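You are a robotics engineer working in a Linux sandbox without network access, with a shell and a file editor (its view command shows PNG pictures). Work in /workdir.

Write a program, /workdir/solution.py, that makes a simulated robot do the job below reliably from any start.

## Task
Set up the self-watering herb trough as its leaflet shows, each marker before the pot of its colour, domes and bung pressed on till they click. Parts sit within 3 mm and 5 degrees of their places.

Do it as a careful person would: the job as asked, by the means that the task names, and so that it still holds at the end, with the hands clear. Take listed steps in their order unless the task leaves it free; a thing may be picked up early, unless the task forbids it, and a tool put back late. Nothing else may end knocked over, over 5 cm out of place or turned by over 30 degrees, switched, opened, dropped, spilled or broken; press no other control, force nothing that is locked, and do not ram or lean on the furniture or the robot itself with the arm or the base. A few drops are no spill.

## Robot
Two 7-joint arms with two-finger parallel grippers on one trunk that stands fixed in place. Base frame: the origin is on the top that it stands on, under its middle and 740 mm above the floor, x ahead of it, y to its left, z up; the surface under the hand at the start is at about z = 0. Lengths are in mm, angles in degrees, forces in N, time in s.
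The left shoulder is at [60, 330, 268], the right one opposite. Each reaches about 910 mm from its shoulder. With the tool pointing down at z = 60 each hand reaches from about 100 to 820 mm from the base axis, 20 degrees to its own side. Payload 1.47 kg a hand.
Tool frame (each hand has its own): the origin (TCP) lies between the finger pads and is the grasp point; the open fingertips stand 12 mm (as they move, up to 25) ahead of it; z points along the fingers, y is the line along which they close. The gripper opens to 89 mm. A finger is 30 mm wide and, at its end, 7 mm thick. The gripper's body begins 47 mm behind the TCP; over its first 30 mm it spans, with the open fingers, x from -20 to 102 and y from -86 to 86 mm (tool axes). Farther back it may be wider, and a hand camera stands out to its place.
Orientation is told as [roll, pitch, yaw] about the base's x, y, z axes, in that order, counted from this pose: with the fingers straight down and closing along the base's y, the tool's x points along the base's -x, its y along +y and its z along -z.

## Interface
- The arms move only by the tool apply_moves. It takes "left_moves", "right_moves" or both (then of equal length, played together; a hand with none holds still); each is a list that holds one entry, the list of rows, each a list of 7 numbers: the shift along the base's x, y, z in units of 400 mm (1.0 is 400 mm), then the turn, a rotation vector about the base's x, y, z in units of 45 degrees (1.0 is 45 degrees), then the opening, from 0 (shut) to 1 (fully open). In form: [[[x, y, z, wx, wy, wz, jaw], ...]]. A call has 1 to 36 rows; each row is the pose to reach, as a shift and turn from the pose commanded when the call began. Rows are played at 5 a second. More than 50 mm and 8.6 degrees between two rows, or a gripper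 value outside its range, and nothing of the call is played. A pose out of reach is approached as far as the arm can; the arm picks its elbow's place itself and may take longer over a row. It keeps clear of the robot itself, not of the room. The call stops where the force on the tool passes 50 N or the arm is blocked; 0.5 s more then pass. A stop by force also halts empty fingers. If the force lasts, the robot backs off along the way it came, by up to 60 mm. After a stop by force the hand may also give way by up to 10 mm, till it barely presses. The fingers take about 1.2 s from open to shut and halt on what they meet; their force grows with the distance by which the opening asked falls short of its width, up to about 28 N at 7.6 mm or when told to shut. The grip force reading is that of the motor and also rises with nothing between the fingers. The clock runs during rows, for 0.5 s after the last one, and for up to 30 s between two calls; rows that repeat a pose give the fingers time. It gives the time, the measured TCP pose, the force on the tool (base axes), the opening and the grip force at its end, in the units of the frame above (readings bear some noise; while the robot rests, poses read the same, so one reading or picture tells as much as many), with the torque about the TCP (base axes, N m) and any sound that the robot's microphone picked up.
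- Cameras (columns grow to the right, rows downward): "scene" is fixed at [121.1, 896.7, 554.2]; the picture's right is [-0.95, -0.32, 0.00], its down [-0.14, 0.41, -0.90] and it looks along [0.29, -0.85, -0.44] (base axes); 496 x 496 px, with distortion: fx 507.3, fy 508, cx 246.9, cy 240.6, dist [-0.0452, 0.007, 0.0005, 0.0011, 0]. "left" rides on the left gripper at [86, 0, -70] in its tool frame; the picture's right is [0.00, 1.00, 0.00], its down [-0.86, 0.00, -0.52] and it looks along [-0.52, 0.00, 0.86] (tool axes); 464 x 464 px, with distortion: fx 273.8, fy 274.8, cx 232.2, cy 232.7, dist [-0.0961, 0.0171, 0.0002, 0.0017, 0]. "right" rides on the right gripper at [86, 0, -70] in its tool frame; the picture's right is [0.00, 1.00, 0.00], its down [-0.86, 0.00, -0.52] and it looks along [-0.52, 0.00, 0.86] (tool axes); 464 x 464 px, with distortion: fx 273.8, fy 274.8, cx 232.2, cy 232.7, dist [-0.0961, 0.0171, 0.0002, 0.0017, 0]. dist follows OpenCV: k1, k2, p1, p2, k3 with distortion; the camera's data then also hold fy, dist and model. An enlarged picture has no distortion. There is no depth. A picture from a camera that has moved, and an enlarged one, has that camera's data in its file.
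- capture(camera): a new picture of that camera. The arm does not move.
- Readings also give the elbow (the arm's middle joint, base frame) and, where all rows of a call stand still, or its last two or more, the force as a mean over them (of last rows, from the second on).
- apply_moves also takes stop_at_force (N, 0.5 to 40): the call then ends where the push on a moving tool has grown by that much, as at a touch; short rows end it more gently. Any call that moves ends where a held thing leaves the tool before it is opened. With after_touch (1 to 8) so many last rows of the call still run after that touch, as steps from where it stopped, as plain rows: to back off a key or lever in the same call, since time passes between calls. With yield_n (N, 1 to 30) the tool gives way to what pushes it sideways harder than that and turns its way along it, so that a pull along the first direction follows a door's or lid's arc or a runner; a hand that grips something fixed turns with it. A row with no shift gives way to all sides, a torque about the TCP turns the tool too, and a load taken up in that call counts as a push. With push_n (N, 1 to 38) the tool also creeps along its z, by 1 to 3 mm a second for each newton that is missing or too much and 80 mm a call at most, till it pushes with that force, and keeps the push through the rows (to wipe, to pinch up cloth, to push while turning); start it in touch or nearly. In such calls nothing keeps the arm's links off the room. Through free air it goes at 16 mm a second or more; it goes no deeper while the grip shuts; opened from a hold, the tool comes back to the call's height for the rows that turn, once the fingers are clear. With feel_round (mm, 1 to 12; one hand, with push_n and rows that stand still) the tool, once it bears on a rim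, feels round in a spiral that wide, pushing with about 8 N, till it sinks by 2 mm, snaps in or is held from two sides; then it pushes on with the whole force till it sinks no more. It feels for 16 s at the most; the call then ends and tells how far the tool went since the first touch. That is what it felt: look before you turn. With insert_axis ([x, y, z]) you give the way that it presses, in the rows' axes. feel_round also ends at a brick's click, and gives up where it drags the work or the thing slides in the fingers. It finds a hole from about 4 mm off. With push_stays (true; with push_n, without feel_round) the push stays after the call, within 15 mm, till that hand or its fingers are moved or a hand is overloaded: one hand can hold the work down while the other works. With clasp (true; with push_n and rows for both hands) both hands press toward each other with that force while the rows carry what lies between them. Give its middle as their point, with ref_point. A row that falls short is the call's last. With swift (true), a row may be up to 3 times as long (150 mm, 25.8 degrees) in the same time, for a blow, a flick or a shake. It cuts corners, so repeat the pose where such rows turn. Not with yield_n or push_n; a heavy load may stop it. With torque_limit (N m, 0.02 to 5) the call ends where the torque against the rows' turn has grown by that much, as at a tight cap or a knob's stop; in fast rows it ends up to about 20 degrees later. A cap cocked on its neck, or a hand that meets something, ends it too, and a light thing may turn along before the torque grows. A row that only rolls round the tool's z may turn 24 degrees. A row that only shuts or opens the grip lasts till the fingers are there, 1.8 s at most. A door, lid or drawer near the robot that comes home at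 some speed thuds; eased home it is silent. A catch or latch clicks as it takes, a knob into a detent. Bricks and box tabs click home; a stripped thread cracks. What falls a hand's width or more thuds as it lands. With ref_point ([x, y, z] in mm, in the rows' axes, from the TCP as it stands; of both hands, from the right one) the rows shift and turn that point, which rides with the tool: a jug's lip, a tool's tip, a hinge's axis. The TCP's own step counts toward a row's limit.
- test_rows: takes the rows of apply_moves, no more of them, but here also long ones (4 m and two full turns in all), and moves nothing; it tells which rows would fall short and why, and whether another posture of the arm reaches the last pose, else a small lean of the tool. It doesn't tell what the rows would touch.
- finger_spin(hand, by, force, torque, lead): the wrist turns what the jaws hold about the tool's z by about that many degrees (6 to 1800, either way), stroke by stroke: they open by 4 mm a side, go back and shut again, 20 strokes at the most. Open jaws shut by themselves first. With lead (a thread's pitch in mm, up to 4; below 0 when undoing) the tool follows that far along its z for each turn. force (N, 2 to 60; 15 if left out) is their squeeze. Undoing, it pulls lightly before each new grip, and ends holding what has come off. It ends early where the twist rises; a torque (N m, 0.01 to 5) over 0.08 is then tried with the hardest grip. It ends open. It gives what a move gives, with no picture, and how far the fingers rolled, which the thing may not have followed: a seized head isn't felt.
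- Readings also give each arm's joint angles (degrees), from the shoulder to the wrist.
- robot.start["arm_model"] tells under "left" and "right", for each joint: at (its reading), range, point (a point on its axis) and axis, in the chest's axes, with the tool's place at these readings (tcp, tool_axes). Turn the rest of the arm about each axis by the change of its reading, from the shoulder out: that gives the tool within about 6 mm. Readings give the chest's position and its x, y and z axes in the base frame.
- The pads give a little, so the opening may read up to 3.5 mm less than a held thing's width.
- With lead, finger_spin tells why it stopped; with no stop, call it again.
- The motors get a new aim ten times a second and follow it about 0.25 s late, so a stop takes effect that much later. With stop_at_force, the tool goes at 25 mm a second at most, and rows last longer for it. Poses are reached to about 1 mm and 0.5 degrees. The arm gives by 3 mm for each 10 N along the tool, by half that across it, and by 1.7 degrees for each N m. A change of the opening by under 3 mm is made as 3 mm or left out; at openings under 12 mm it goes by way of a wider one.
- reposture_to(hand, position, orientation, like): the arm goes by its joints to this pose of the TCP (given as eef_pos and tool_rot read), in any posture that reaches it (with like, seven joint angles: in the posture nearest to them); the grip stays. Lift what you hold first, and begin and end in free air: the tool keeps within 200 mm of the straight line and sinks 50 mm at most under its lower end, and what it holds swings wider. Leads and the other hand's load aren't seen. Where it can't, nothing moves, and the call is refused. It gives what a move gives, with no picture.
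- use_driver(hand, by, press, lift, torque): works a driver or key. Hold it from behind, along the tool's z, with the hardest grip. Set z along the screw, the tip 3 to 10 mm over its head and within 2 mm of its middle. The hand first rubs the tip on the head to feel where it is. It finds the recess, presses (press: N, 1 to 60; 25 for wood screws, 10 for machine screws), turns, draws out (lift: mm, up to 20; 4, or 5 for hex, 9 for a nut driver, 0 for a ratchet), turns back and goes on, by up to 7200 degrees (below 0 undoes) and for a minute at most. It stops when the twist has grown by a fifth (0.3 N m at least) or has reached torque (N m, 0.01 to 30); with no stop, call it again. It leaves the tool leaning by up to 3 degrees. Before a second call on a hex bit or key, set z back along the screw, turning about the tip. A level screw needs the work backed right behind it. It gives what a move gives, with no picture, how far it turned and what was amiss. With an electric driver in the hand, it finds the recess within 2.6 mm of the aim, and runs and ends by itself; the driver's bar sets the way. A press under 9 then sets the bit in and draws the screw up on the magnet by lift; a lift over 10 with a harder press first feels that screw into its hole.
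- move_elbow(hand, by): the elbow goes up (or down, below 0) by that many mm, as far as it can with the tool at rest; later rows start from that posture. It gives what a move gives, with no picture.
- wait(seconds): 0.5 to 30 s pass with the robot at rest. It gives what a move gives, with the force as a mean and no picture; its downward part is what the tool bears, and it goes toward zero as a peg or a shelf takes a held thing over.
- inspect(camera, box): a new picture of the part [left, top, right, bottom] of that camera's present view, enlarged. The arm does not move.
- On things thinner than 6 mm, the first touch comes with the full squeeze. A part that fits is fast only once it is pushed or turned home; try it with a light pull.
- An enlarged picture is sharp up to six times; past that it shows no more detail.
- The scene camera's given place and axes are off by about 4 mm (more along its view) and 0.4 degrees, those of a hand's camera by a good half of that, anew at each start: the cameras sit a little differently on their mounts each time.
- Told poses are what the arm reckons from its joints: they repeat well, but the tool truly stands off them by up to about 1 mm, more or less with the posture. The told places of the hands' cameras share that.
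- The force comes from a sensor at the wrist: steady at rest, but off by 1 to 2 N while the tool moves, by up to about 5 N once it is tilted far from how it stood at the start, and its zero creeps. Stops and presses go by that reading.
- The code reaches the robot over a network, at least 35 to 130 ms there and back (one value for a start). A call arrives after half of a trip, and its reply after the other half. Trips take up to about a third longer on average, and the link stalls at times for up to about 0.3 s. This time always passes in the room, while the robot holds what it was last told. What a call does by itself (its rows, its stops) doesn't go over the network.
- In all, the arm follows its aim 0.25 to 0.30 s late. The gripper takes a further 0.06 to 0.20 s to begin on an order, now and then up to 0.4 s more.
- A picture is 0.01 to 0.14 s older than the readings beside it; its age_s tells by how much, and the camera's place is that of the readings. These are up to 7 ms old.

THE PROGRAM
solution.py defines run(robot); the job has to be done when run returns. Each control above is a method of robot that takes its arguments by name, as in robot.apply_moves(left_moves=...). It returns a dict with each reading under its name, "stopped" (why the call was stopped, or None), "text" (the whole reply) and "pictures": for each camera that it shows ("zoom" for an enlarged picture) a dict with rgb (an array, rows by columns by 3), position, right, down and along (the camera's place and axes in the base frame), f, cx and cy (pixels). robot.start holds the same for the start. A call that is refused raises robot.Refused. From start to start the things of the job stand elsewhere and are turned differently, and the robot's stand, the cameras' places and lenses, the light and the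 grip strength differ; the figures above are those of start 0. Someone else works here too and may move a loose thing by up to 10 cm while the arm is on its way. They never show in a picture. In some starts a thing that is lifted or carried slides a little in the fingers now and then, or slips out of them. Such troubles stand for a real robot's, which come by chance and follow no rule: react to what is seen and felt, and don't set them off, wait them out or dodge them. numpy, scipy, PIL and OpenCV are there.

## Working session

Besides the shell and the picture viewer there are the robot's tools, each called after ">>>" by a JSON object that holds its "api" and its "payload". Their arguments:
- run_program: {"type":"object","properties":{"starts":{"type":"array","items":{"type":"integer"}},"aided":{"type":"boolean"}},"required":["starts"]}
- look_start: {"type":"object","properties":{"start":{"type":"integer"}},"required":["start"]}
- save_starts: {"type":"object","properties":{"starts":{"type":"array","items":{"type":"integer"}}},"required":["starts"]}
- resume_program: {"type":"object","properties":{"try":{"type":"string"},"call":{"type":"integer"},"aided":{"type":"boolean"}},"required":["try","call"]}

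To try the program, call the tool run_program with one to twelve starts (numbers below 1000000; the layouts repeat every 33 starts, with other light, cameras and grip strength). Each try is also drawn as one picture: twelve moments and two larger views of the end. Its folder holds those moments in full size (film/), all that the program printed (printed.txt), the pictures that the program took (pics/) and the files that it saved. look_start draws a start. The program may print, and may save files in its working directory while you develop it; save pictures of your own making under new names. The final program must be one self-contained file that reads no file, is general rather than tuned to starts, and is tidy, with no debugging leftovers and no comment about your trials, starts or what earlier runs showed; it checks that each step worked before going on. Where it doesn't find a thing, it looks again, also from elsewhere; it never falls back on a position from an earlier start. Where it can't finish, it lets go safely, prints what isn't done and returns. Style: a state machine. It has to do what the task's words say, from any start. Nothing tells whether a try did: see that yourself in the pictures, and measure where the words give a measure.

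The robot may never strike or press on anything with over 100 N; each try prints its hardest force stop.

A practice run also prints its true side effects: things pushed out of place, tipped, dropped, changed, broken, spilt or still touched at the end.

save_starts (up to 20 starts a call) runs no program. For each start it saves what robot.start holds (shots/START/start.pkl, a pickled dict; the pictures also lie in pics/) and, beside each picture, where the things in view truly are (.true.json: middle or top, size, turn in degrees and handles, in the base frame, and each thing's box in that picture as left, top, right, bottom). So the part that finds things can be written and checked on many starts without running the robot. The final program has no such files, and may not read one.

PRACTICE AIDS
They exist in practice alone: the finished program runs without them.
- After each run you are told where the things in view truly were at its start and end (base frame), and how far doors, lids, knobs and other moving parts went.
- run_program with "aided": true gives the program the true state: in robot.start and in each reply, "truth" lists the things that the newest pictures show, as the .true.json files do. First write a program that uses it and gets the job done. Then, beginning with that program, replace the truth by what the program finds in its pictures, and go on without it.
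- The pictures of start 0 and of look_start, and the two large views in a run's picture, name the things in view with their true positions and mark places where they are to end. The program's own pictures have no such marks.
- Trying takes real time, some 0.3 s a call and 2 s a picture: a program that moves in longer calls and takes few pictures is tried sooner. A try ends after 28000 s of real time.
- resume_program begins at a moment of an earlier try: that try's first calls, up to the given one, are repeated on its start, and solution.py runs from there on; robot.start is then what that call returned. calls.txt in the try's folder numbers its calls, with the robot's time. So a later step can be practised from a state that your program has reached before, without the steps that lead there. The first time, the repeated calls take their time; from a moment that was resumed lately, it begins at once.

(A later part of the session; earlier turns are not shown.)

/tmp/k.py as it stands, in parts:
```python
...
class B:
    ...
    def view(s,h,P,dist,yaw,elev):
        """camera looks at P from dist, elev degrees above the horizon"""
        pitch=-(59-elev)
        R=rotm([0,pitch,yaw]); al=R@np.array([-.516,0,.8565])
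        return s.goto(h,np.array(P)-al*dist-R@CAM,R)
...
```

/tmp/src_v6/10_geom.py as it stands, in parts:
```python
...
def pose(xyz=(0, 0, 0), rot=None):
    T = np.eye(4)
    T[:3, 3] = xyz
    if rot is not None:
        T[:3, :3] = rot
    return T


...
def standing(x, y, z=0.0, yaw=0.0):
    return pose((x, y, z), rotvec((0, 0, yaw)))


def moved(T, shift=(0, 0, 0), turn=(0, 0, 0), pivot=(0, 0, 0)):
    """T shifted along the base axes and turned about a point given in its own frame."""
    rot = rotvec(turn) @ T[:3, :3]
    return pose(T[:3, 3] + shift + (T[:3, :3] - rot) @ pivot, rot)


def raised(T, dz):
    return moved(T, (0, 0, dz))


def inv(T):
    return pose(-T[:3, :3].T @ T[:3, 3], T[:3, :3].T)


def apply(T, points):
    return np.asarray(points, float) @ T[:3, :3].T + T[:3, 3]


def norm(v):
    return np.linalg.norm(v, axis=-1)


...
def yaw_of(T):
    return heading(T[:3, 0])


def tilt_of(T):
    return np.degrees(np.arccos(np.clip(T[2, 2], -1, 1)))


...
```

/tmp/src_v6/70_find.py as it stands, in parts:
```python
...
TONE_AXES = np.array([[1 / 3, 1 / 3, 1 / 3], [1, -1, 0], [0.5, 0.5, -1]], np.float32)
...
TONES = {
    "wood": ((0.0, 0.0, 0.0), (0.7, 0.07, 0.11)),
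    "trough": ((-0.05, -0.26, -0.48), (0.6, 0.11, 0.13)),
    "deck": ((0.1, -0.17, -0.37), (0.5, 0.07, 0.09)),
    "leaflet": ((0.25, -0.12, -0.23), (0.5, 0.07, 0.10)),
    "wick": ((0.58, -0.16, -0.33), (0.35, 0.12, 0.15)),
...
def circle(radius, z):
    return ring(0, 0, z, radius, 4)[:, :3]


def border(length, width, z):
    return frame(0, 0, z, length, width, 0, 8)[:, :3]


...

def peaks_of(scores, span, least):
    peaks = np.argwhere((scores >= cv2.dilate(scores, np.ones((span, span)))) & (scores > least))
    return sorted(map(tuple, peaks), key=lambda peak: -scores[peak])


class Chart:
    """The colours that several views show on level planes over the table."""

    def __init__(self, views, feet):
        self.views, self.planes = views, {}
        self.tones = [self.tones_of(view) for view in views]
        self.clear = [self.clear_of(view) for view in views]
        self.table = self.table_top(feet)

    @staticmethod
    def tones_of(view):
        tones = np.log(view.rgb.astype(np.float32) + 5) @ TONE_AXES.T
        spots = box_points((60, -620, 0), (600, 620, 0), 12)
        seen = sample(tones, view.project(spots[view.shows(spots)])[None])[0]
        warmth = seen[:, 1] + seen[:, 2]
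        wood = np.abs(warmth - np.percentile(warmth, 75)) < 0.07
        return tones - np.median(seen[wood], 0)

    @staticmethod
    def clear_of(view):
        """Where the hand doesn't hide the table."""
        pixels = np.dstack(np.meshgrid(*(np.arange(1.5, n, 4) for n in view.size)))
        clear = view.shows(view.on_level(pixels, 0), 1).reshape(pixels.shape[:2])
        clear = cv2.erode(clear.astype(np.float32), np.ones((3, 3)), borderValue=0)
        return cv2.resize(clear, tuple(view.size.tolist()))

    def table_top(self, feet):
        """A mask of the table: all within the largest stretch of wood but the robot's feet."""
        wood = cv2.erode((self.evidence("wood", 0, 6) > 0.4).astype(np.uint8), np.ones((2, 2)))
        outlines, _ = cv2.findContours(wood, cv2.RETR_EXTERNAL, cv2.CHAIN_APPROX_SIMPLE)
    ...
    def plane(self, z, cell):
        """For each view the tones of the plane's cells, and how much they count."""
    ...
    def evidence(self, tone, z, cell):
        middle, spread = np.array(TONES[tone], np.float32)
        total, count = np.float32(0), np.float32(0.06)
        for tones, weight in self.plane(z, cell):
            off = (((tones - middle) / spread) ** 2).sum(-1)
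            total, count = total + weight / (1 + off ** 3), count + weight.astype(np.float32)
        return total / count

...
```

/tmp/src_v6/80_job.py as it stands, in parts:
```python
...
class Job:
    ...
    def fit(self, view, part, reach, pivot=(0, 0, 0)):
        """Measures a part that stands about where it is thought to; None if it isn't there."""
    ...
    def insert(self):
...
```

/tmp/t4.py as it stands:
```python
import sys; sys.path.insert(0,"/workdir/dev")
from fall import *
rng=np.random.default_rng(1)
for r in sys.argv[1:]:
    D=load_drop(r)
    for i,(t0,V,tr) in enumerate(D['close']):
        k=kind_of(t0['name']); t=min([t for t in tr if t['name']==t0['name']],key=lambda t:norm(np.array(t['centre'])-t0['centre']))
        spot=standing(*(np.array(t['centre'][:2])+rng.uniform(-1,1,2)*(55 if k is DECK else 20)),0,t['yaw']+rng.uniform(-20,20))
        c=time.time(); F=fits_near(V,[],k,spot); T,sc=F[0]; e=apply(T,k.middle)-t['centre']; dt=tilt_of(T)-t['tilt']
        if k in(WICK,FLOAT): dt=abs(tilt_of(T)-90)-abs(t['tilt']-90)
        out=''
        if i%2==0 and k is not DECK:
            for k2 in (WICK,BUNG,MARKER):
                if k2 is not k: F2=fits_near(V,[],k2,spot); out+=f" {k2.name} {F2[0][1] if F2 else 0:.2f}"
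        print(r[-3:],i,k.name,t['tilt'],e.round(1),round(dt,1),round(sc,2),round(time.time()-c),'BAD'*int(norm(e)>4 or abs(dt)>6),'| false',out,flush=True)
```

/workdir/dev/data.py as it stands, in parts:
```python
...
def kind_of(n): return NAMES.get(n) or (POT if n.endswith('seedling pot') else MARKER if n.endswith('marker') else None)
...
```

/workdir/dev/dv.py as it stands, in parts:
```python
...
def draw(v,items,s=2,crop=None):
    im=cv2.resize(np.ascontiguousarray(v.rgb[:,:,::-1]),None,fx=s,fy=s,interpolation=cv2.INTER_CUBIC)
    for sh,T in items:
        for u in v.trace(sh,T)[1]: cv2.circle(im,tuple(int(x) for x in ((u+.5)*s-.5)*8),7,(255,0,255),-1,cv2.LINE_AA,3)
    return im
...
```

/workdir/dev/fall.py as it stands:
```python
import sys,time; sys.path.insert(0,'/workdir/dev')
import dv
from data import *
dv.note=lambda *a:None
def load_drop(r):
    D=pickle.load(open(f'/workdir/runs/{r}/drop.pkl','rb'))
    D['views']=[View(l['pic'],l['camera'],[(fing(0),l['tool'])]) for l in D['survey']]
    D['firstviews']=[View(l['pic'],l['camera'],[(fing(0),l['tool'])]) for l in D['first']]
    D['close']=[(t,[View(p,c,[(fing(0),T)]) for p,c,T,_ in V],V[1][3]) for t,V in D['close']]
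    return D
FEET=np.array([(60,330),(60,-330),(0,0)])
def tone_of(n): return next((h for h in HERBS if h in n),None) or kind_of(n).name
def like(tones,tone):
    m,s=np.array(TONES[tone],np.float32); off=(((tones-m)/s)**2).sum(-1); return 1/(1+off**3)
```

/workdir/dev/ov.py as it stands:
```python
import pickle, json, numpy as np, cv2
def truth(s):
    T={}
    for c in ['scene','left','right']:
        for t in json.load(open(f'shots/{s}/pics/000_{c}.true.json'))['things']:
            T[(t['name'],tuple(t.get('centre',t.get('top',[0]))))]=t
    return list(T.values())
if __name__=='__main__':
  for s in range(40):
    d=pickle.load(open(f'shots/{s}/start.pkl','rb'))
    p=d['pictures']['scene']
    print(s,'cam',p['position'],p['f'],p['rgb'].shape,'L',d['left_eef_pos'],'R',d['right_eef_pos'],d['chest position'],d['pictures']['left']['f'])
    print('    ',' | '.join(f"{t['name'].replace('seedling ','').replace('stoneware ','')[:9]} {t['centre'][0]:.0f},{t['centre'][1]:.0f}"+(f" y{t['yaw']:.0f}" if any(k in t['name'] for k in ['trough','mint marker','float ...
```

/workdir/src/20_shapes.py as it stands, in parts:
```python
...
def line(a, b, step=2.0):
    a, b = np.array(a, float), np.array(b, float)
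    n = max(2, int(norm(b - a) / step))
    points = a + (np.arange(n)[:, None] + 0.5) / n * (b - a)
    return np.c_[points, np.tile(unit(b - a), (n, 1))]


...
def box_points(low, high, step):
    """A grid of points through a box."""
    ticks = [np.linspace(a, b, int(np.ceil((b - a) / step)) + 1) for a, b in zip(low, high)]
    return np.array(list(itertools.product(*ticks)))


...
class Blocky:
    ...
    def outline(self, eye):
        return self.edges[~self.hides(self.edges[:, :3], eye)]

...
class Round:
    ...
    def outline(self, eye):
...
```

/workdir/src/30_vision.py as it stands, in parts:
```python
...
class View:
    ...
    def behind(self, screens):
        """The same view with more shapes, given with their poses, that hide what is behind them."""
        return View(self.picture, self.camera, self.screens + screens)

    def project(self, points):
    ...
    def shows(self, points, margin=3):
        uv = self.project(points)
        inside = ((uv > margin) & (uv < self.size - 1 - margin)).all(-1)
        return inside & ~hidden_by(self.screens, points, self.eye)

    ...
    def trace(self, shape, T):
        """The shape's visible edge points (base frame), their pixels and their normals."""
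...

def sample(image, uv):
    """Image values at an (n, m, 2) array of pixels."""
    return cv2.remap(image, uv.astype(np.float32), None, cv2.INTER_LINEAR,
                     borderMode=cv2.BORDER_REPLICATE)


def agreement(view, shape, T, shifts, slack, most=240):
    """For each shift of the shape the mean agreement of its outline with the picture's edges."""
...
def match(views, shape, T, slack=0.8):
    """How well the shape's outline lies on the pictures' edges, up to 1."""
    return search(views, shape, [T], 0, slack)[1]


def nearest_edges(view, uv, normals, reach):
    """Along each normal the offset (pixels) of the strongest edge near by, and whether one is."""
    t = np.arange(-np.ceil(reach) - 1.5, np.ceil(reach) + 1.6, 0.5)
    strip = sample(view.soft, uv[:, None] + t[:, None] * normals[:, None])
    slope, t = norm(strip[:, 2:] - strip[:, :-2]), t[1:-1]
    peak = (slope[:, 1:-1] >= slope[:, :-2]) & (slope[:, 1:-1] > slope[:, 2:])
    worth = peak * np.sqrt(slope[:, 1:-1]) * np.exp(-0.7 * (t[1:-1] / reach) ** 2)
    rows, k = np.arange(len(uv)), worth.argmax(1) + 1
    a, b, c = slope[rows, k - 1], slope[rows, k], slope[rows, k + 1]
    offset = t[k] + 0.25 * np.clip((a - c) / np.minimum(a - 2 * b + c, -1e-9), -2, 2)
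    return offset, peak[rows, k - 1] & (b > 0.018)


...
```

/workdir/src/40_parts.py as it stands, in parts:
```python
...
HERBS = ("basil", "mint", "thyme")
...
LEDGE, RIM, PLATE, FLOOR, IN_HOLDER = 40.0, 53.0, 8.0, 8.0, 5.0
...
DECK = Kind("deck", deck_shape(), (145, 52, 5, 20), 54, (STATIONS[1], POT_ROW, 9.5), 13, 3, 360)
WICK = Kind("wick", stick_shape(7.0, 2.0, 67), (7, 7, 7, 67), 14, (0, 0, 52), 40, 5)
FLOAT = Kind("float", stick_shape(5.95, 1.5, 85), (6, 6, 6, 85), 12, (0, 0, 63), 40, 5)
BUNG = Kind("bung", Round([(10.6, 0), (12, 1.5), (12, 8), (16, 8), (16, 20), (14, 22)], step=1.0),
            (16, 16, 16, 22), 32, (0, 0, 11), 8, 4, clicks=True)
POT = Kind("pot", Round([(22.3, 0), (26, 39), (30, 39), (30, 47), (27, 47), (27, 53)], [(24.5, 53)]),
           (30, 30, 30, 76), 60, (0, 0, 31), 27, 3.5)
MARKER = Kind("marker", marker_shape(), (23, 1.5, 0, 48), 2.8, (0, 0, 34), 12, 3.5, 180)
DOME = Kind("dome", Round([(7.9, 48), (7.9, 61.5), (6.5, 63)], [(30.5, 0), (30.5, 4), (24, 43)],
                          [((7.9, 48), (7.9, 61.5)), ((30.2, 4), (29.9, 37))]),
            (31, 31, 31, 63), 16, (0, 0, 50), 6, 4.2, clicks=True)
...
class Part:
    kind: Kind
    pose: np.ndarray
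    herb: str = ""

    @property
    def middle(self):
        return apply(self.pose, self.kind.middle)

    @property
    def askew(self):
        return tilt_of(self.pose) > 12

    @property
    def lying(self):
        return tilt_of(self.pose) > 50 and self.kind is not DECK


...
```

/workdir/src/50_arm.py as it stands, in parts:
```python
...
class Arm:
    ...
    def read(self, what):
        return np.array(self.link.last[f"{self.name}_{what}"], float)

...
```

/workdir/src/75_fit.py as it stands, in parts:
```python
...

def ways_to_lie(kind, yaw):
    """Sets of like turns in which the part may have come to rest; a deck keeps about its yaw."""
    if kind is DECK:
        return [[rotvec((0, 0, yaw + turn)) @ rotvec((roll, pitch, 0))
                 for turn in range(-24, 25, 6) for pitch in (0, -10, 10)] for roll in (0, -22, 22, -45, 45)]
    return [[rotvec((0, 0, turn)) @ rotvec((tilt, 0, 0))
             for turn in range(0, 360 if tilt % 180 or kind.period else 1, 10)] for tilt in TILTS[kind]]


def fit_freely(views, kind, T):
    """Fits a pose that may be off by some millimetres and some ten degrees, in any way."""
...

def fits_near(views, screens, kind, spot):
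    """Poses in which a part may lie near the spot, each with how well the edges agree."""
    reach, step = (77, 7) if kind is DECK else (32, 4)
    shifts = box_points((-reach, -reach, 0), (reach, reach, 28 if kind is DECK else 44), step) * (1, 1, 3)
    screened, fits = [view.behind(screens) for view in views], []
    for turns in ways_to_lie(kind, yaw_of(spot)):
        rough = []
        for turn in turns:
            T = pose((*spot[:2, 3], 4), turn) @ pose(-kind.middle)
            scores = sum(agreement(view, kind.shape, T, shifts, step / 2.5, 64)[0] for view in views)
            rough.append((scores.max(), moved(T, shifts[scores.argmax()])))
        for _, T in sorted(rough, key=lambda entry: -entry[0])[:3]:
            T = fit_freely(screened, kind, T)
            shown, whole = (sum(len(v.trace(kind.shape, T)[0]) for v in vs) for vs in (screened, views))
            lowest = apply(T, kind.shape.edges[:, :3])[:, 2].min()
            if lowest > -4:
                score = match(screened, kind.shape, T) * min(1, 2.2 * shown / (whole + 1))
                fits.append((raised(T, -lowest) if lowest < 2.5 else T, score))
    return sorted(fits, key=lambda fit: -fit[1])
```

```bash
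cd /workdir; cp -r src /tmp/src_v7; python - <<'E'
import re
p='src/30_vision.py'; s=open(p).read()
s=s.replace('''def sample(image, uv):
    """Image values at an (n, m, 2) array of pixels."""
    return cv2.remap(image, uv.astype(np.float32), None, cv2.INTER_LINEAR,
                     borderMode=cv2.BORDER_REPLICATE)''','''def sample(image, uv, outside=cv2.BORDER_CONSTANT):
    """Image values at an (n, m, 2) array of pixels."""
    return cv2.remap(image, uv.astype(np.float32), None, cv2.INTER_LINEAR, borderMode=outside)''')
s=s.replace("strip = sample(view.soft, uv[:, None] + t[:, None] * normals[:, None])","strip = sample(view.soft, uv[:, None] + t[:, None] * normals[:, None], cv2.BORDER_REPLICATE)")
open(p,'w').write(s)
p='src/75_fit.py'; s=open(p).read()
s=s.replace('''            shown, whole = (sum(len(v.trace(kind.shape, T)[0]) for v in vs) for vs in (screened, views))
''','''            shown = sum(len(view.trace(kind.shape, T)[0]) for view in screened)
            whole = sum(len(kind.shape.outline(apply(inv(T), view.eye))) for view in views)
''')
open(p,'w').write(s)
E
cat dev/dv.py; cat dev/data.py; cat dev/resume.py; nproc; ls runs | tail -30
(for r in 027_start0 027_start1 027_start3; do python /tmp/t4.py $r > /tmp/t4_$r.txt 2>&1 & done; python /tmp/t4.py 028_start{4,8,10,17,34,35} > /tmp/t4_d.txt 2>&1; wait); cat /tmp/t4_027*.txt /tmp/t4_d.txt
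```

```text
"""dev helpers on top of the sources"""
import sys,pickle,glob,json
sys.path.insert(0,'/workdir/dev')
for f in sorted(glob.glob('/workdir/src/[0-9]*.py')): exec(compile(open(f).read(),f,'exec'))
from mont import mont
from scipy.optimize import least_squares
np.set_printoptions(precision=2,suppress=True,linewidth=200)
_a=np.radians(31.12); NOM=pose((85.6,0,-69.8),np.array([[0,1,0],[-np.cos(_a),0,-np.sin(_a)],[-np.sin(_a),0,np.cos(_a)]]).T)
def told(p):
    u,s,vt=np.linalg.svd(np.array([p['right'],p['down'],p['along']]).T); return pose(p['position'],u@vt)
def draw(v,items,s=2,crop=None):
    im=cv2.resize(np.ascontiguousarray(v.rgb[:,:,::-1]),None,fx=s,fy=s,interpolation=cv2.INTER_CUBIC)
    for sh,T in items:
        for u in v.trace(sh,T)[1]: cv2.circle(im,tuple(int(x) for x in ((u+.5)*s-.5)*8),7,(255,0,255),-1,cv2.LINE_AA,3)
    return im
def fitdims(make,par,obs,reaches=(1.5,1,.7,.5,.4),free=None,loose=(9,9,9,5,5,5),pdof=range(6)):
    """obs: list of [views,T]; jointly fits dims and the poses"""
    free=free or list(par); par=dict(par); pdof=list(pdof)
    for reach in reaches:
        sh=make(par); A=[];B=[]
        for oi,(views,T) in enumerate(obs):
            for v in views:
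                eye=apply(inv(T),v.eye); e0=sh.outline(eye)
                pts,uv,n=v.trace(sh,T)
                if len(pts)<10: continue
                loc=apply(inv(T),pts); sc=np.median(v.scale(pts))
                off,ok=nearest_edges(v,uv,n,max(1.2,reach*sc))
                pull=np.stack([((v.project(pts+.1*a)-uv)*n).sum(1)*10 for a in np.eye(3)],1)
                J=np.zeros((len(pts),len(free)+6*len(obs)))
                from scipy.spatial import cKDTree
                for k,name in enumerate(free):
                    p2=dict(par);p2[name]+=.002; e2=make(p2).outline(eye)[:,:3]
                    d,i=cKDTree(e2).query(loc); D=(e2[i]-loc)/.002; D[d>.01]=0
                    J[:,k]=((D@T[:3,:3].T)*pull).sum(1)
                J[:,len(free)+6*oi:len(free)+6*oi+6]=np.c_[pull,np.cross(pts-T[:3,3],pull)*np.pi/180]*np.isin(np.arange(6),pdof)
                A.append(J[ok]/sc);B.append(off[ok]/sc)
        A=np.vstack(A);B=np.concatenate(B);x=np.zeros(A.shape[1])
        for _ in range(8):
            w=1/(1+((B-A@x)/(.25*reach))**2); x=np.linalg.solve((A.T*w)@A+.05*np.eye(len(x)),(A.T*w)@B)
        for k,name in enumerate(free): par[name]+=x[k]
        for oi,o in enumerate(obs): d=x[len(free)+6*oi:][:6]; o[1]=moved(o[1],d[:3],d[3:])
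    print({k:round(float(v),2) for k,v in par.items()},'med',np.median(np.abs(B-A@x)).round(3))
    return par
KN={k.name:k for k in (TROUGH,DECK,WICK,FLOAT,BUNG,POT,MARKER,DOME)}
def views_of(l): return [View(p,c,[(KN[s].shape if isinstance(s,str) else Blocky([np.zeros((0,6))],[(a-.3,b+.3) for a,b in s]),t) for s,t in sc]) for p,c,sc in l['views']]
def load(run): return pickle.load(open(glob.glob(f'/workdir/runs/{run}*/log.pkl')[0],'rb'))
import sys; sys.path.insert(0,'/workdir/dev')
from dv import *
import os
from ov import truth as shot_truth
NAMES={'stoneware trough':TROUGH,'trough deck':DECK,'wick stick':WICK,'level float':FLOAT,'filler bung':BUNG,'seedling dome':DOME}
def kind_of(n): return NAMES.get(n) or (POT if n.endswith('seedling pot') else MARKER if n.endswith('marker') else None)
def tpose(t): return standing(*t['centre'][:2],t['foot_top_z'][0],t['yaw'])
def fing(op): return Blocky([np.zeros((0,6))],finger_boxes(op)+[((-20,-86,-100),(58,86,-47))])
def survey_data(d):
    L=[l for l in pickle.load(open(d+'/log.pkl','rb')) if l['tag']=='survey' and 'camera' in l][:10]
    s=int(d.split('start')[1]); tr={}
    for t in [t for l in L for t in l['truth'] or []]+shot_truth(s%33): tr.setdefault((t['name'],tuple(t['centre'][:2])),t)
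    return [View(l['pic'],l['camera'],[(fing(0),l['tool'])]) for l in L],list(tr.values())
def shot_data(s):
    class R: start=pickle.load(open(f'/workdir/shots/{s}/start.pkl','rb'))
    l=Link(R); A=[Arm(l,n) for n in('left','right')]
    return [View(R.start['pictures'][a.name],a.tool@MOUNT,[(fing(JAW),a.tool)]) for a in A],shot_truth(s)

_init=Job.__init__
def init(self,robot):
    r=robot.r; st=dict(r.start); base=pickle.load(open('/workdir/shots/0/start.pkl','rb'))
    st={**base,**st,**r.wait(seconds=0.5)}; st['pictures']={n:r.capture(camera=n)['pictures'][n] for n in('left','right')}
    robot.start=st
    _init(self,robot)
    for s in self.steps[:DONE]: s.part=Part(s.kind,standing(0,0,-500),s.herb)
    if 'STOP' in globals(): self.steps=self.steps[:STOP]
Job.__init__=init
2
022_start108
022_start114
022_start116
022_start117
022_start118
022_start119
022_start120
022_start121
022_start122
022_start123
022_start124
022_start125
023_start116
024_start116
025_start117
025_start126
025_start127
025_start128
025_start129
025_start130
026_start4
027_start0
027_start1
027_start3
028_start10
028_start17
028_start34
028_start35
028_start4
028_start8
rt0 0 wick 90 [-0.2 -1.1  0. ] 0.0 0.81 55  | false  bung 0.00 marker 0.33
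rt0 1 wick 90 [-0.6 -1.2  0.2] 0.0 0.71 16  | false 
rt0 2 pot 79 [1.1 0.1 0.2] -0.2 0.73 74  | false  wick 0.29 bung 0.24 marker 0.32
rt0 3 marker 90 [-0.1 -1.  -0.4] -0.4 0.89 20  | false 
rt0 4 wick 90 [ 0.6 -0.5  0. ] 0.1 0.82 28  | false  bung 0.00 marker 0.27
rt0 5 marker 90 [-0.8 -0.3 -0.3] 0.5 0.9 17  | false 
rt0 6 float 90 [-35.1 -29.6  -6.9] 0.6 0.53 54 BAD | false  wick 0.55 bung 0.34 marker 0.47
rt0 7 dome 133 [-0.7  0.8  0.1] -0.5 0.59 26  | false 
rt0 8 dome 116 [ 0.1 -1.4 -0.5] -0.3 0.54 48  | false  wick 0.55 bung 0.43 marker 0.53
rt1 0 wick 90 [-0.   0.2  0. ] 0.0 0.82 51  | false  bung 0.00 marker 0.31
rt1 1 pot 79 [ 0.7 -1.2  0.4] -0.4 0.67 21  | false 
rt1 2 marker 90 [ 0.4  0.1 -0.4] -0.4 0.78 42  | false  wick 0.24 bung 0.17
rt1 3 wick 90 [0.3 0.5 0. ] 0.1 0.7 21  | false 
rt1 4 pot 79 [-1.1 -0.5  0.6] -0.8 0.71 67  | false  wick 0.60 bung 0.25 marker 0.23
rt1 5 marker 90 [ 0.4  0.5 -0.5] -0.4 0.89 22  | false 
rt1 6 wick 103 [-0.   0.1 -1.3] -0.2 0.81 37  | false  bung 0.38 marker 0.45
rt1 7 pot 79 [0.1 1.1 0.2] -0.1 0.74 18  | false 
rt1 8 float 90 [ 0.5 -0.2  0.1] 0.2 0.64 36  | false  wick 0.59 bung 0.00 marker 0.34
rt1 9 dome 133 [0.  0.1 0. ] -0.7 0.64 27  | false 
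rt1 10 dome 133 [0.4 0.1 0.1] -0.6 0.6 41  | false  wick 0.27 bung 0.23 marker 0.29
rt1 11 dome 153 [-0.  -0.  -1.3] -0.2 0.64 13  | false 
rt3 0 wick 90 [ 0.9  0.6 -0. ] 0.0 0.7 46  | false  bung 0.00 marker 0.33
rt3 1 pot 79 [-0.3  0.4  0.5] -0.6 0.6 22  | false 
rt3 2 marker 90 [ 0.8  0.4 -0.4] -0.5 0.86 54  | false  wick 0.24 bung 0.00
rt3 3 wick 90 [1.6 0.7 0. ] 0.0 0.74 17  | false 
rt3 4 pot 80 [ 1.9 -1.4  0.3] -0.7 0.74 60  | false  wick 0.29 bung 0.20 marker 0.33
rt3 5 marker 104 [ 0.3 -1.   0.1] -0.3 0.91 18  | false 
rt3 6 wick 90 [1.5 0.2 0.3] 0.5 0.75 35  | false  bung 0.00 marker 0.30
rt3 7 pot 79 [ 0.6 -0.9  0.3] 0.1 0.73 15  | false 
rt3 8 marker 90 [ 1.2 -0.9 -0.4] 0.1 0.89 35  | false  wick 0.28 bung 0.00
rt3 9 float 90 [ 1.  -1.   0.1] 0.2 0.62 19  | false 
rt3 10 dome 133 [ 0.1 -0.7  0.1] -0.5 0.59 48  | false  wick 0.36 bung 0.20 marker 0.40
rt3 11 dome 133 [0.2 0.3 0.1] -0.5 0.61 16  | false 
rt3 12 dome 118 [ 0.8 -0.8 -0.4] -0.2 0.6 36  | false  wick 0.35 bung 0.29 marker 0.33
rt4 0 deck 0 [-0.6  0.3  0.9] 0.3 0.84 37  | false 
rt8 0 deck 8 [ 1.3 -0.1 -1.7] -0.5 0.86 27  | false 
t10 0 deck 0 [ 0.6  0.4 -0.3] 0.1 0.89 23  | false 
t17 0 deck 0 [ 0.2 -1.  -1.9] 0.2 0.84 26  | false 
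t34 0 deck 0 [ 0.4  0.4 -0. ] 0.2 0.85 27  | false 
t35 0 deck 8 [ 0.8 -0.6 -0.1] -0.3 0.91 26  | false 
```

```bash
cd /workdir; cat > /tmp/t5.py <<'E'
import sys; sys.path.insert(0,"/workdir/dev")
from fall import *
D=load_drop('027_start0')
t0,V,tr=D['close'][6]; print(t0)
ims=[draw(v,[],1) for v in V]
t0,V,tr=D['close'][8]; print(t0)
ims+=[draw(v,[],1) for v in V]
cv2.imwrite('/tmp/a.png',np.vstack([np.hstack([cv2.resize(i,(420,420)) for i in ims[k:k+3]]) for k in (0,3)]))
for r in ('027_start0','027_start1','027_start3'):
    D=load_drop(r)
    for v in D['views'][::2]:
        tones=np.log(v.rgb.astype(np.float32)+5)@TONE_AXES.T; print(r,(tones-Chart.tones_of(v))[0,0],end=' | ')
    print()
    for t0,V,tr in D['close'][:6]:
        print([np.median((np.log(v.rgb.astype(np.float32)+5)@TONE_AXES.T).reshape(-1,3),0) for v in V],t0['centre'])
E
python /tmp/t5.py
```

```text
{'name': 'level float', 'centre': [314.0, -51.0, 54.0], 'size': [12.0, 12.0, 85.0], 'yaw': -16.0, 'tilt': 90, 'foot_top_z': [46.0, 62.0]}
{'name': 'seedling dome', 'centre': [348.0, -35.0, 75.0], 'size': [62.0, 62.0, 63.0], 'yaw': 25.0, 'tilt': 116, 'foot_top_z': [29.0, 121.0]}
027_start0 [5.01 0.14 0.29] | 027_start0 [4.98 0.14 0.28] | 027_start0 [4.89 0.14 0.29] | 027_start0 [5.11 0.13 0.26] | 027_start0 [5.   0.13 0.26] | 
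[array([5.09, 0.12, 0.23], dtype=float32), array([5.14, 0.13, 0.25], dtype=float32), array([5.11, 0.13, 0.25], dtype=float32)] [443.0, -64.0, 7.0]
[array([4.92, 0.  , 0.02], dtype=float32), array([ 5.05, -0.02, -0.04], dtype=float32), array([ 4.91, -0.01, -0.02], dtype=float32)] [340.0, 8.0, 55.0]
[array([5.13, 0.12, 0.27], dtype=float32), array([5.18, 0.12, 0.27], dtype=float32), array([5.22, 0.12, 0.27], dtype=float32)] [622.0, 455.0, 29.0]
[array([4.94, 0.14, 0.28], dtype=float32), array([5.  , 0.13, 0.28], dtype=float32), array([4.99, 0.13, 0.27], dtype=float32)] [301.0, -182.0, 2.0]
[array([5.  , 0.14, 0.26], dtype=float32), array([5.03, 0.14, 0.28], dtype=float32), array([5.05, 0.14, 0.28], dtype=float32)] [421.0, 235.0, 7.0]
[array([4.99, 0.14, 0.28], dtype=float32), array([4.92, 0.14, 0.28], dtype=float32), array([4.95, 0.13, 0.27], dtype=float32)] [213.0, -81.0, 2.0]
027_start1 [4.78 0.17 0.38] | 027_start1 [4.76 0.17 0.37] | 027_start1 [4.69 0.17 0.38] | 027_start1 [4.85 0.19 0.39] | 027_start1 [4.88 0.19 0.39] | 
[array([4.78, 0.16, 0.35], dtype=float32), array([4.94, 0.14, 0.34], dtype=float32), array([4.84, 0.15, 0.36], dtype=float32)] [298.0, 279.0, 7.0]
[array([4.98, 0.16, 0.35], dtype=float32), array([5.08, 0.14, 0.33], dtype=float32), array([5.09, 0.15, 0.35], dtype=float32)] [490.0, 320.0, 29.0]
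[array([4.77, 0.16, 0.36], dtype=float32), array([4.84, 0.17, 0.38], dtype=float32), array([4.91, 0.16, 0.37], dtype=float32)] [321.0, 197.0, 2.0]
[array([5.09, 0.11, 0.28], dtype=float32), array([5.27, 0.1 , 0.27], dtype=float32), array([5.23, 0.11, 0.29], dtype=float32)] [297.0, 427.0, 7.0]
[array([4.9 , 0.13, 0.33], dtype=float32), array([5.01, 0.12, 0.31], dtype=float32), array([5.01, 0.15, 0.35], dtype=float32)] [285.0, 381.0, 29.0]
[array([4.9 , 0.16, 0.35], dtype=float32), array([4.87, 0.16, 0.36], dtype=float32), array([4.94, 0.16, 0.36], dtype=float32)] [295.0, -103.0, 2.0]
027_start3 [5.   0.2  0.44] | 027_start3 [4.9  0.19 0.41] | 027_start3 [4.85 0.2  0.44] | 027_start3 [4.6  0.19 0.41] | 027_start3 [4.79 0.19 0.42] | 
[array([5.05, 0.13, 0.34], dtype=float32), array([5.14, 0.12, 0.33], dtype=float32), array([5.15, 0.14, 0.38], dtype=float32)] [406.0, 263.0, 7.0]
[array([5.21, 0.13, 0.35], dtype=float32), array([5.16, 0.13, 0.38], dtype=float32), array([5.1 , 0.14, 0.4 ], dtype=float32)] [463.0, 612.0, 29.0]
[array([4.71, 0.19, 0.4 ], dtype=float32), array([4.65, 0.19, 0.41], dtype=float32), array([4.69, 0.2 , 0.42], dtype=float32)] [204.0, -332.0, 2.0]
[array([4.97, 0.18, 0.4 ], dtype=float32), array([5.23, 0.13, 0.36], dtype=float32), array([5.22, 0.14, 0.4 ], dtype=float32)] [379.0, 363.0, 7.0]
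[array([5.17, 0.12, 0.32], dtype=float32), array([5.18, 0.1 , 0.28], dtype=float32), array([5.17, 0.13, 0.37], dtype=float32)] [538.0, 300.0, 29.0]
[array([4.81, 0.18, 0.39], dtype=float32), array([4.79, 0.18, 0.39], dtype=float32), array([4.82, 0.18, 0.4 ], dtype=float32)] [321.0, -128.0, 7.0]
```

View /tmp/a.png

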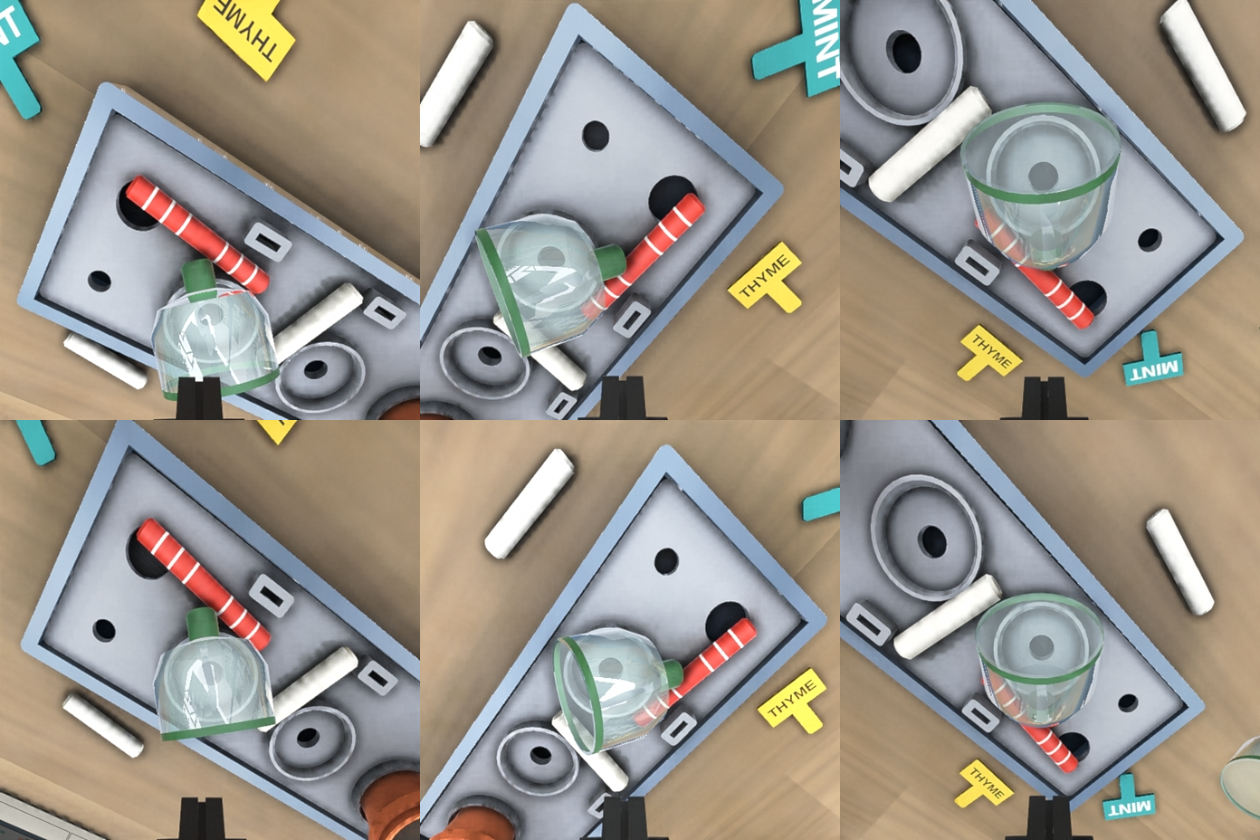

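```bash
cd /workdir; python - <<'E'
p='src/70_find.py'; s=open(p).read()
s=s.replace('''def peaks_of(scores''','''def tones_of(view):
    return np.log(view.rgb.astype(np.float32) + 5) @ TONE_AXES.T


def wood_in(view):
    """The tone of the table's wood in a wide view."""
    spots = box_points((60, -620, 0), (600, 620, 0), 12)
    seen = sample(tones_of(view), view.project(spots[view.shows(spots)])[None])[0]
    warmth = seen[:, 1] + seen[:, 2]
    return np.median(seen[np.abs(warmth - np.percentile(warmth, 75)) < 0.07], 0)


def likeness(tones, tone):
    """How like the named tone these are, up to 1."""
    middle, spread = np.array(TONES[tone], np.float32)
    return 1 / (1 + (((tones - middle) / spread) ** 2).sum(-1) ** 3)


def peaks_of(scores''')
a=s.index("    @staticmethod\n    def tones_of"); b=s.index("    @staticmethod\n    def clear_of")
s=s[:a]+s[b:]
s=s.replace("self.tones = [self.tones_of(view) for view in views]","self.tones = [tones_of(view) - wood_in(view) for view in views]")
s=s.replace('''        middle, spread = np.array(TONES[tone], np.float32)
        total, count = np.float32(0), np.float32(0.06)
        for tones, weight in self.plane(z, cell):
            off = (((tones - middle) / spread) ** 2).sum(-1)
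            total, count = total + weight / (1 + off ** 3), count + weight.astype(np.float32)
''','''        total, count = np.float32(0), np.float32(0.06)
        for tones, weight in self.plane(z, cell):
            total, count = total + weight * likeness(tones, tone), count + weight.astype(np.float32)
''')
open(p,'w').write(s)
p='src/75_fit.py'; s=open(p).read()
s=s.replace('''

def ways_to_lie''','''
# Points that show a part's colour however it lies.
CORES = {kind: line((0, 0, low), (0, 0, high), (high - low) / 7)[:, :3] for kind, low, high in
         ((WICK, 3, 64), (FLOAT, 3, 82), (BUNG, 6, 18), (MARKER, 4, 29), (DOME, 50, 60))}
CORES.update({POT: circle(27.5, 44)[::4], DECK: border(274, 88, PLATE)[::8]})


def ways_to_lie''')
a=s.index("def fits_near")
s=s[:a]+'''def fits_near(views, screens, wood, lead):
    """Poses in which a part may lie near where the lead has it, each with a score, best first."""
    kind, fits = lead.kind, []
    reach, step = (77, 7) if kind is DECK else (32, 4)
    shifts = box_points((-reach, -reach, 0), (reach, reach, 28 if kind is DECK else 44), step) * (1, 1, 3)
    screened = [view.behind(screens) for view in views]
    hues = [cv2.blur(likeness(tones_of(view) - wood, lead.tone), (7, 7)) for view in views]

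    def colour(T, shifts):
        core = apply(T, CORES[kind]) + shifts[:, None]
        return np.mean([sample(hue, view.project(core)) for view, hue in zip(views, hues)], (0, 2))

    for turns in ways_to_lie(kind, yaw_of(lead.pose)):
        rough = []
        for turn in turns:
            T = pose((*lead.middle[:2], 4), turn) @ pose(-kind.middle)
            edges = sum(agreement(view, kind.shape, T, shifts, step / 2.5, 64)[0] for view in views)
            scores = edges * (0.5 + colour(T, shifts))
            rough.append((scores.max(), moved(T, shifts[scores.argmax()])))
        for _, T in sorted(rough, key=lambda entry: -entry[0])[:3]:
            T = fit_freely(screened, kind, T)
            shown = sum(len(view.trace(kind.shape, T)[0]) for view in screened)
            whole = sum(len(kind.shape.outline(apply(inv(T), view.eye))) for view in views)
            edges = match(screened, kind.shape, T) * min(1, 2.2 * shown / whole)
            hue, lowest = colour(T, np.zeros((1, 3)))[0], apply(T, kind.shape.edges[:, :3])[:, 2].min()
            if lowest > -4:
                fits.append((raised(T, -lowest) if lowest < 2.5 else T, edges, hue))
    return sorted(fits, key=lambda fit: -fit[1] * (0.5 + fit[2]))

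'''
open(p,'w').write(s)
p='src/40_parts.py'; s=open(p).read()
s=s.replace('''    herb: str = ""

    @property
    def middle(self):
        return apply''','''    herb: str = ""
    fallen: bool = False

    @property
    def tone(self):
        return self.herb or self.kind.name

    @property
    def middle(self):
        return apply''')
open(p,'w').write(s)
E
cat > /tmp/t4.py <<'E'
import sys; sys.path.insert(0,"/workdir/dev")
from fall import *
rng=np.random.default_rng(1)
for r in sys.argv[1:]:
    D=load_drop(r)
    for i,(t0,V,tr) in enumerate(D['close']):
        k=kind_of(t0['name']); t=min([t for t in tr if t['name']==t0['name']],key=lambda t:norm(np.array(t['centre'])-t0['centre']))
        herb=next((h for h in HERBS if h in t0['name']),'')
        wood=np.median([wood_in(v) for v in D['views'] if abs(v.focal[0]-D['views'][0].focal[0])<1e9],0)
        spot=standing(*(np.array(t['centre'][:2])+rng.uniform(-1,1,2)*(55 if k is DECK else 20)),0,t['yaw']+rng.uniform(-20,20))
        c=time.time(); F=fits_near(V,[],wood,Part(k,spot,herb)); T,sc,hue=F[0]; e=apply(T,k.middle)-t['centre']; dt=tilt_of(T)-t['tilt']
        if k in(WICK,FLOAT): dt=abs(tilt_of(T)-90)-abs(t['tilt']-90)
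        out=''
        if k is not DECK:
            k2=[x for x in (WICK,BUNG,MARKER,FLOAT,DOME,POT) if x is not k][i%5]
            F2=fits_near(V,[],wood,Part(k2,spot,(herb or 'basil') if k2 in (MARKER,POT) else '')); out+=f" {k2.name} {np.round(F2[0][1:],2) if F2 else 0}"
        print(r[-3:],i,k.name,t['tilt'],e.round(1),round(dt,1),round(sc,2),round(hue,2),round(time.time()-c),'BAD'*int(norm(e)>4 or abs(dt)>6),'| false',out,flush=True)
E
(python /tmp/t4.py 027_start0 027_start1 > /tmp/t4_a.txt 2>&1 & python /tmp/t4.py 027_start3 028_start{4,8,10,17,34,35} > /tmp/t4_d.txt 2>&1; wait); cat /tmp/t4_a.txt /tmp/t4_d.txt
```

```text
rt0 0 wick 90 [-0.2 -1.1  0. ] 0.0 0.81 0.99 12  | false  bung [0.27 0.6 ]
rt0 1 wick 90 [-0.6 -1.2  0.2] 0.0 0.71 0.86 16  | false  marker [0.64 0.  ]
rt0 2 pot 79 [1.1 0.  0.3] 0.0 0.72 0.49 20  | false  marker [0.31 0.54]
rt0 3 marker 90 [-0.1 -1.  -0.4] -0.6 0.89 0.56 28  | false  dome [0.17 0.01]
rt0 4 wick 90 [ 0.6 -0.5  0. ] 0.1 0.82 0.97 21  | false  pot [0.07 0.01]
rt0 5 marker 90 [-0.8 -0.3 -0.3] 0.6 0.9 0.79 22  | false  wick 0
rt0 6 float 90 [-0.9 -0.6 -0.4] 0.4 0.6 0.6 13  | false  bung [0.33 0.2 ]
rt0 7 dome 133 [-0.7  0.8  0.1] -0.5 0.59 0.21 28  | false  marker [0.35 0.  ]
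rt0 8 dome 116 [ 0.1 -1.4 -0.5] -0.3 0.54 0.47 26  | false  float [0.48 0.  ]
rt1 0 wick 90 [-0.   0.2  0. ] 0.0 0.82 1.0 13  | false  bung 0
rt1 1 pot 79 [ 0.7 -1.2  0.3] -0.4 0.68 0.59 16  | false  bung [0.27 0.  ]
rt1 2 marker 90 [ 0.4  0.1 -0.4] -0.4 0.78 0.98 20  | false  float [0.25 0.04]
rt1 3 wick 90 [0.3 0.5 0. ] 0.1 0.7 0.95 24  | false  dome [0.23 0.  ]
rt1 4 pot 79 [-1.1 -0.5  0.6] -0.8 0.71 0.37 28  | false  dome [0.24 0.  ]
rt1 5 marker 90 [ 0.4  0.5 -0.5] -0.3 0.89 0.5 20  | false  wick [0.2  0.19]
rt1 6 wick 103 [-0.   0.1 -1.3] -0.2 0.81 1.0 17  | false  marker [0.45 0.  ]
rt1 7 pot 79 [0.1 1.1 0.2] -0.1 0.74 0.49 21  | false  marker [0.32 0.43]
rt1 8 float 90 [ 0.5 -0.2  0.1] 0.2 0.64 0.75 26  | false  dome [0.28 0.02]
rt1 9 dome 133 [0.  0.1 0. ] -0.7 0.64 0.08 24  | false  pot [0.24 0.  ]
rt1 10 dome 133 [0.4 0.1 0. ] -0.6 0.6 0.22 20  | false  wick [0.3  0.35]
rt1 11 dome 153 [-0.   0.  -1.3] -0.2 0.64 0.12 17  | false  bung [0.22 0.28]
rt3 0 wick 90 [0.9 0.6 0. ] 0.0 0.7 0.8 12  | false  bung 0
rt3 1 pot 79 [-0.3  0.4  0.5] -0.6 0.6 0.43 13  | false  bung [0.19 0.  ]
rt3 2 marker 90 [ 0.8  0.4 -0.4] -0.5 0.86 0.99 18  | false  float 0
rt3 3 wick 90 [1.6 0.7 0. ] 0.0 0.74 0.82 28  | false  dome [0.2 0. ]
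rt3 4 pot 80 [ 1.9 -1.4  0.3] -0.7 0.74 0.27 32  | false  dome [0.22 0.  ]
rt3 5 marker 104 [ 0.3 -1.   0.1] -0.3 0.91 0.39 22  | false  wick 0
rt3 6 wick 90 [1.5 0.2 0.3] 0.5 0.75 0.88 23  | false  marker [0.3 0. ]
rt3 7 pot 79 [ 0.6 -0.9  0.3] 0.1 0.73 0.55 23  | false  marker [0.25 0.89]
rt3 8 marker 90 [ 1.2 -0.9 -0.4] 0.1 0.89 0.75 30  | false  dome [0.19 0.  ]
rt3 9 float 90 [ 1.  -1.   0.1] 0.2 0.62 0.61 20  | false  pot 0
rt3 10 dome 133 [ 0.1 -0.7  0.1] -0.5 0.59 0.21 29  | false  wick [0.36 0.13]
rt3 11 dome 133 [0.2 0.3 0.1] -0.5 0.61 0.08 22  | false  bung [0.31 0.  ]
rt3 12 dome 118 [ 0.8 -0.8 -0.4] -0.2 0.6 0.08 31  | false  marker [0.33 0.  ]
rt4 0 deck 0 [-0.6  0.3  0.9] 0.3 0.84 0.94 14  | false 
rt8 0 deck 8 [ 1.3 -0.1 -1.7] -0.5 0.86 0.89 12  | false 
t10 0 deck 0 [ 0.6  0.4 -0.3] 0.1 0.89 0.94 12  | false 
t17 0 deck 0 [ 0.2 -1.  -2. ] 0.2 0.84 0.93 13  | false 
t34 0 deck 0 [ 0.4  0.4 -0. ] 0.2 0.85 0.9 14  | false 
t35 0 deck 8 [ 0.8 -0.6 -0.1] -0.4 0.91 0.96 13  | false 
```

```bash
cd /workdir; cat /tmp/t3.py; cat dev/plantest.py; python - <<'E'
import sys; sys.path.insert(0,'/workdir/dev')
from data import *
for s in range(33):
    T=shot_truth(s); print(s,[ (t['name'][:8],t['centre'][:2],t['yaw']) for t in T if 'leaflet' in t['name'] or 'stoneware' in t['name']],end='; ')
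print(); print(set(t['name'] for s in range(33) for t in shot_truth(s)))
print([t for t in shot_truth(0) if 'block' in t['name'] or 'marker' in t['name'] or 'stick' in t['name']])
E
```

```text
import sys; sys.path.insert(0,"/workdir/dev")
from fall import *
RAD={'wick':14,'float':14,'bung':16,'pot':28,'marker':16,'dome':28}
def go(name,V,truth,leaf):
    for t in truth:
        k=kind_of(t['name'])
        if k in(None,TROUGH,DECK) or (t['tilt']<5 and t['foot_top_z'][0]<8): continue
        pr=list(leaf)+[post((60,330),80,330),post((60,-330),80,330),post((0,0),47,70),post((0,0),30,700)]
        for o in truth:
            ko=kind_of(o['name'])
            if o is not t and ko not in(None,TROUGH,DECK) and norm(np.array(o['centre'])-t['centre'])>60: r=max(ko.size[0],ko.size[3]/2*(o['tilt']>30)); pr.append((standing(*o['centre'][:2]),(r,r,r,o['centre'][2]+(ko.size[3]/2 if o['tilt']<30 else ko.size[1]))))
        sc=[(Blocky([np.zeros((0,6))],[((-a,-b,-5),(a,b,h))]),T) for T,(a,b,_,h) in pr]
        t0=time.time(); ch=Chart([v.behind(sc) for v in V],FEET); P=ch.patches('glass' if k is DOME else tone_of(t['name']),RAD[k.name])
        d=[norm(p[:2]-t['centre'][:2]) for p,_ in P]; hit=[i for i,x in enumerate(d) if x<35]
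        print(name[-3:],t['name'][-13:],t['centre'],t['tilt'],'rank',hit[:1],[(P[i][0]-t['centre'],round(P[i][1],2)) for i in hit[:1]],'others',[(p.round(),round(s,2)) for i,(p,s) in enumerate(P) if i not in hit][:2],round(time.time()-t0,1))
for r in ['027_start0','027_start1','027_start3']:
    D=load_drop(r); go(r,D['views'],D['truth'],D['fixtures'][:8])
for r in ['025_start128','022_start124','024_start116','016_start115']:
    A=pickle.load(open(f'runs/{r}/log.pkl','rb')); L=[l for l in A if l['tag']=='survey']; V=[View(l['pic'],l['camera'],[(fing(0),l['tool'])]) for l in L[-20:-10]]
    ch=Chart(V,FEET); leaf=fixed_prisms(ch.find(LEAFLET,'',1,[])[0])
    go(r,V,list({tuple(t['centre']):t for l in L[-20:-10] for t in l['truth']}.values()),leaf)
import sys,time; sys.path.insert(0,'/workdir/dev')
from data import *
def layout(s):
    tr={}
    for d in glob.glob('runs/*_start*'):
        if int(d.split('start')[1])%33==s and int(d[5:8])>=14 and os.path.exists(d+'/log.pkl'):
            try: t=survey_data(d)[1]
            except Exception: continue
            if len(t)>len(tr) and len([x for x in t if kind_of(x['name'])])<=16: tr=t
    return tr or shot_truth(s)
for s in map(int,sys.argv[1:]):
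    class R: start=pickle.load(open(f'shots/{s}/start.pkl','rb'))
    J=Job(R); t0=time.time()
    for t in layout(s):
        T=tpose(t); n=t['name']; kind=kind_of(n)
        if 'herb trough leaflet' in n: J.fixtures+=fixed_prisms(Part(LEAFLET,T)); continue
        if kind is None: continue
        p=Part(kind,T,n.split()[0] if kind in(POT,MARKER) else ''); J.fixtures+=fixed_prisms(p)
        if kind is TROUGH: p.pose=standing(*T[:3,3],wrap(t['yaw']+90,180)-90); J.trough=p
        else: J.loose.append(p)
    out=[]; n=len(J.loose); J.feasible=lambda p:True
    while True:
        r=J.choose().__name__; st=J.step
        if r=='survey': st.part=Part(st.kind,J.base()@st.seat); continue
        if r=='finish': break
        pl=J.plan; p=pl.part; G=pl.grasp; a=pl.arm.polar(p.pose@G); b=pl.arm.polar(J.target()@G)
        if pl.cost>4: out.append(f"{st} {pl.arm.name[0]} c{pl.cost:.1f} w{pl.width} l{np.degrees(np.arcsin(-G[2,0])):.0f} {a[0]:.0f}/{a[2]:.0f}>{b[0]:.0f}/{b[2]:.0f}"+(' RELAY' if gap(pl.seat,st.seat)>1 else ''))
        p.pose=J.target(); J.loose.remove(p); J.done()
    print(s,n,round(time.time()-t0),' | '.join(out),flush=True)
0 [('stonewar', [341.0, 26.0], -91.0)]; 1 [('stonewar', [213.0, 65.0], -91.0), ('herb tro', [646.0, 75.0], -90.0)]; 2 [('stonewar', [196.0, -81.0], -106.0)]; 3 [('stonewar', [338.0, 84.0], -91.0)]; 4 [('stonewar', [246.0, -204.0], 92.0)]; 5 [('stonewar', [177.0, -54.0], 89.0)]; 6 [('stonewar', [109.0, -169.0], 13.0)]; 7 [('stonewar', [162.0, 22.0], -82.0)]; 8 [('stonewar', [345.0, 96.0], 89.0), ('herb tro', [651.0, 88.0], -91.0)]; 9 [('stonewar', [256.0, 88.0], -113.0)]; 10 [('stonewar', [333.0, -116.0], -85.0)]; 11 [('stonewar', [300.0, 52.0], -91.0)]; 12 [('stonewar', [264.0, 163.0], -63.0)]; 13 [('stonewar', [279.0, -32.0], -105.0)]; 14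 [('stonewar', [272.0, -195.0], -78.0)]; 15 [('stonewar', [262.0, 132.0], -85.0)]; 16 [('stonewar', [241.0, -231.0], 109.0)]; 17 [('stonewar', [327.0, 52.0], -94.0)]; 18 [('stonewar', [246.0, 217.0], -89.0), ('herb tro', [587.0, 223.0], -91.0)]; 19 [('stonewar', [304.0, -200.0], -93.0)]; 20 [('stonewar', [162.0, 44.0], -87.0)]; 21 [('stonewar', [270.0, -71.0], -89.0), ('herb tro', [599.0, -62.0], -91.0)]; 22 [('stonewar', [334.0, -235.0], -90.0)]; 23 [('stonewar', [320.0, -205.0], -96.0)]; 24 [('stonewar', [285.0, -232.0], -91.0)]; 25 [('stonewar', [273.0, -34.0], -97.0)]; 26 [('stonewar', [333.0, -152.0], -90.0), ('herb tro', [649.0, -141.0], -89.0)]; 27 [('stonewar', [282.0, -158.0], -87.0)]; 28 [('stonewar', [324.0, -19.0], -94.0)]; 29 [('stonewar', [272.0, -106.0], -76.0)]; 30 [('stonewar', [248.0, 66.0], 113.0)]; 31 [('stonewar', [259.0, 19.0], -73.0)]; 32 [('stonewar', [339.0, -170.0], -92.0), ('herb tro', [653.0, -151.0], -90.0)]; 
{'stoneware trough', 'thyme marker', 'trough deck', 'thyme seedling pot', 'level float', 'seedling dome', 'mint marker', 'basil seedling pot', 'herb trough leaflet', 'filler bung', 'wick stick', 'mint seedling pot', 'basil marker', 'wick block'}
[{'name': 'wick stick', 'centre': [181.0, 304.0, 39.0], 'size': [14.0, 14.0, 67.0], 'yaw': -82.0, 'tilt': 0, 'foot_top_z': [5.0, 72.0]}, {'name': 'basil marker', 'centre': [202.0, -347.0, 29.0], 'size': [46.0, 3.0, 48.0], 'yaw': -78.0, 'tilt': 1, 'foot_top_z': [5.0, 53.0], 'box': [4, -5, 39, 0]}, {'name': 'wick stick', 'centre': [188.0, 254.0, 39.0], 'size': [14.0, 14.0, 67.0], 'yaw': -82.0, 'tilt': 0, 'foot_top_z': [5.0, 72.0]}, {'name': 'mint marker', 'centre': [170.0, -190.0, 29.0], 'size': [46.0, 3.0, 48.0], 'yaw': -78.0, 'tilt': 1, 'foot_top_z': [5.0, 53.0]}, {'name': 'wick stick', 'centre':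 [195.0, 205.0, 39.0], 'size': [14.0, 14.0, 67.0], 'yaw': -82.0, 'tilt': 0, 'foot_top_z': [5.0, 72.0]}, {'name': 'thyme marker', 'centre': [186.0, -268.0, 29.0], 'size': [46.0, 3.0, 48.0], 'yaw': -78.0, 'tilt': 1, 'foot_top_z': [5.0, 53.0]}]
```

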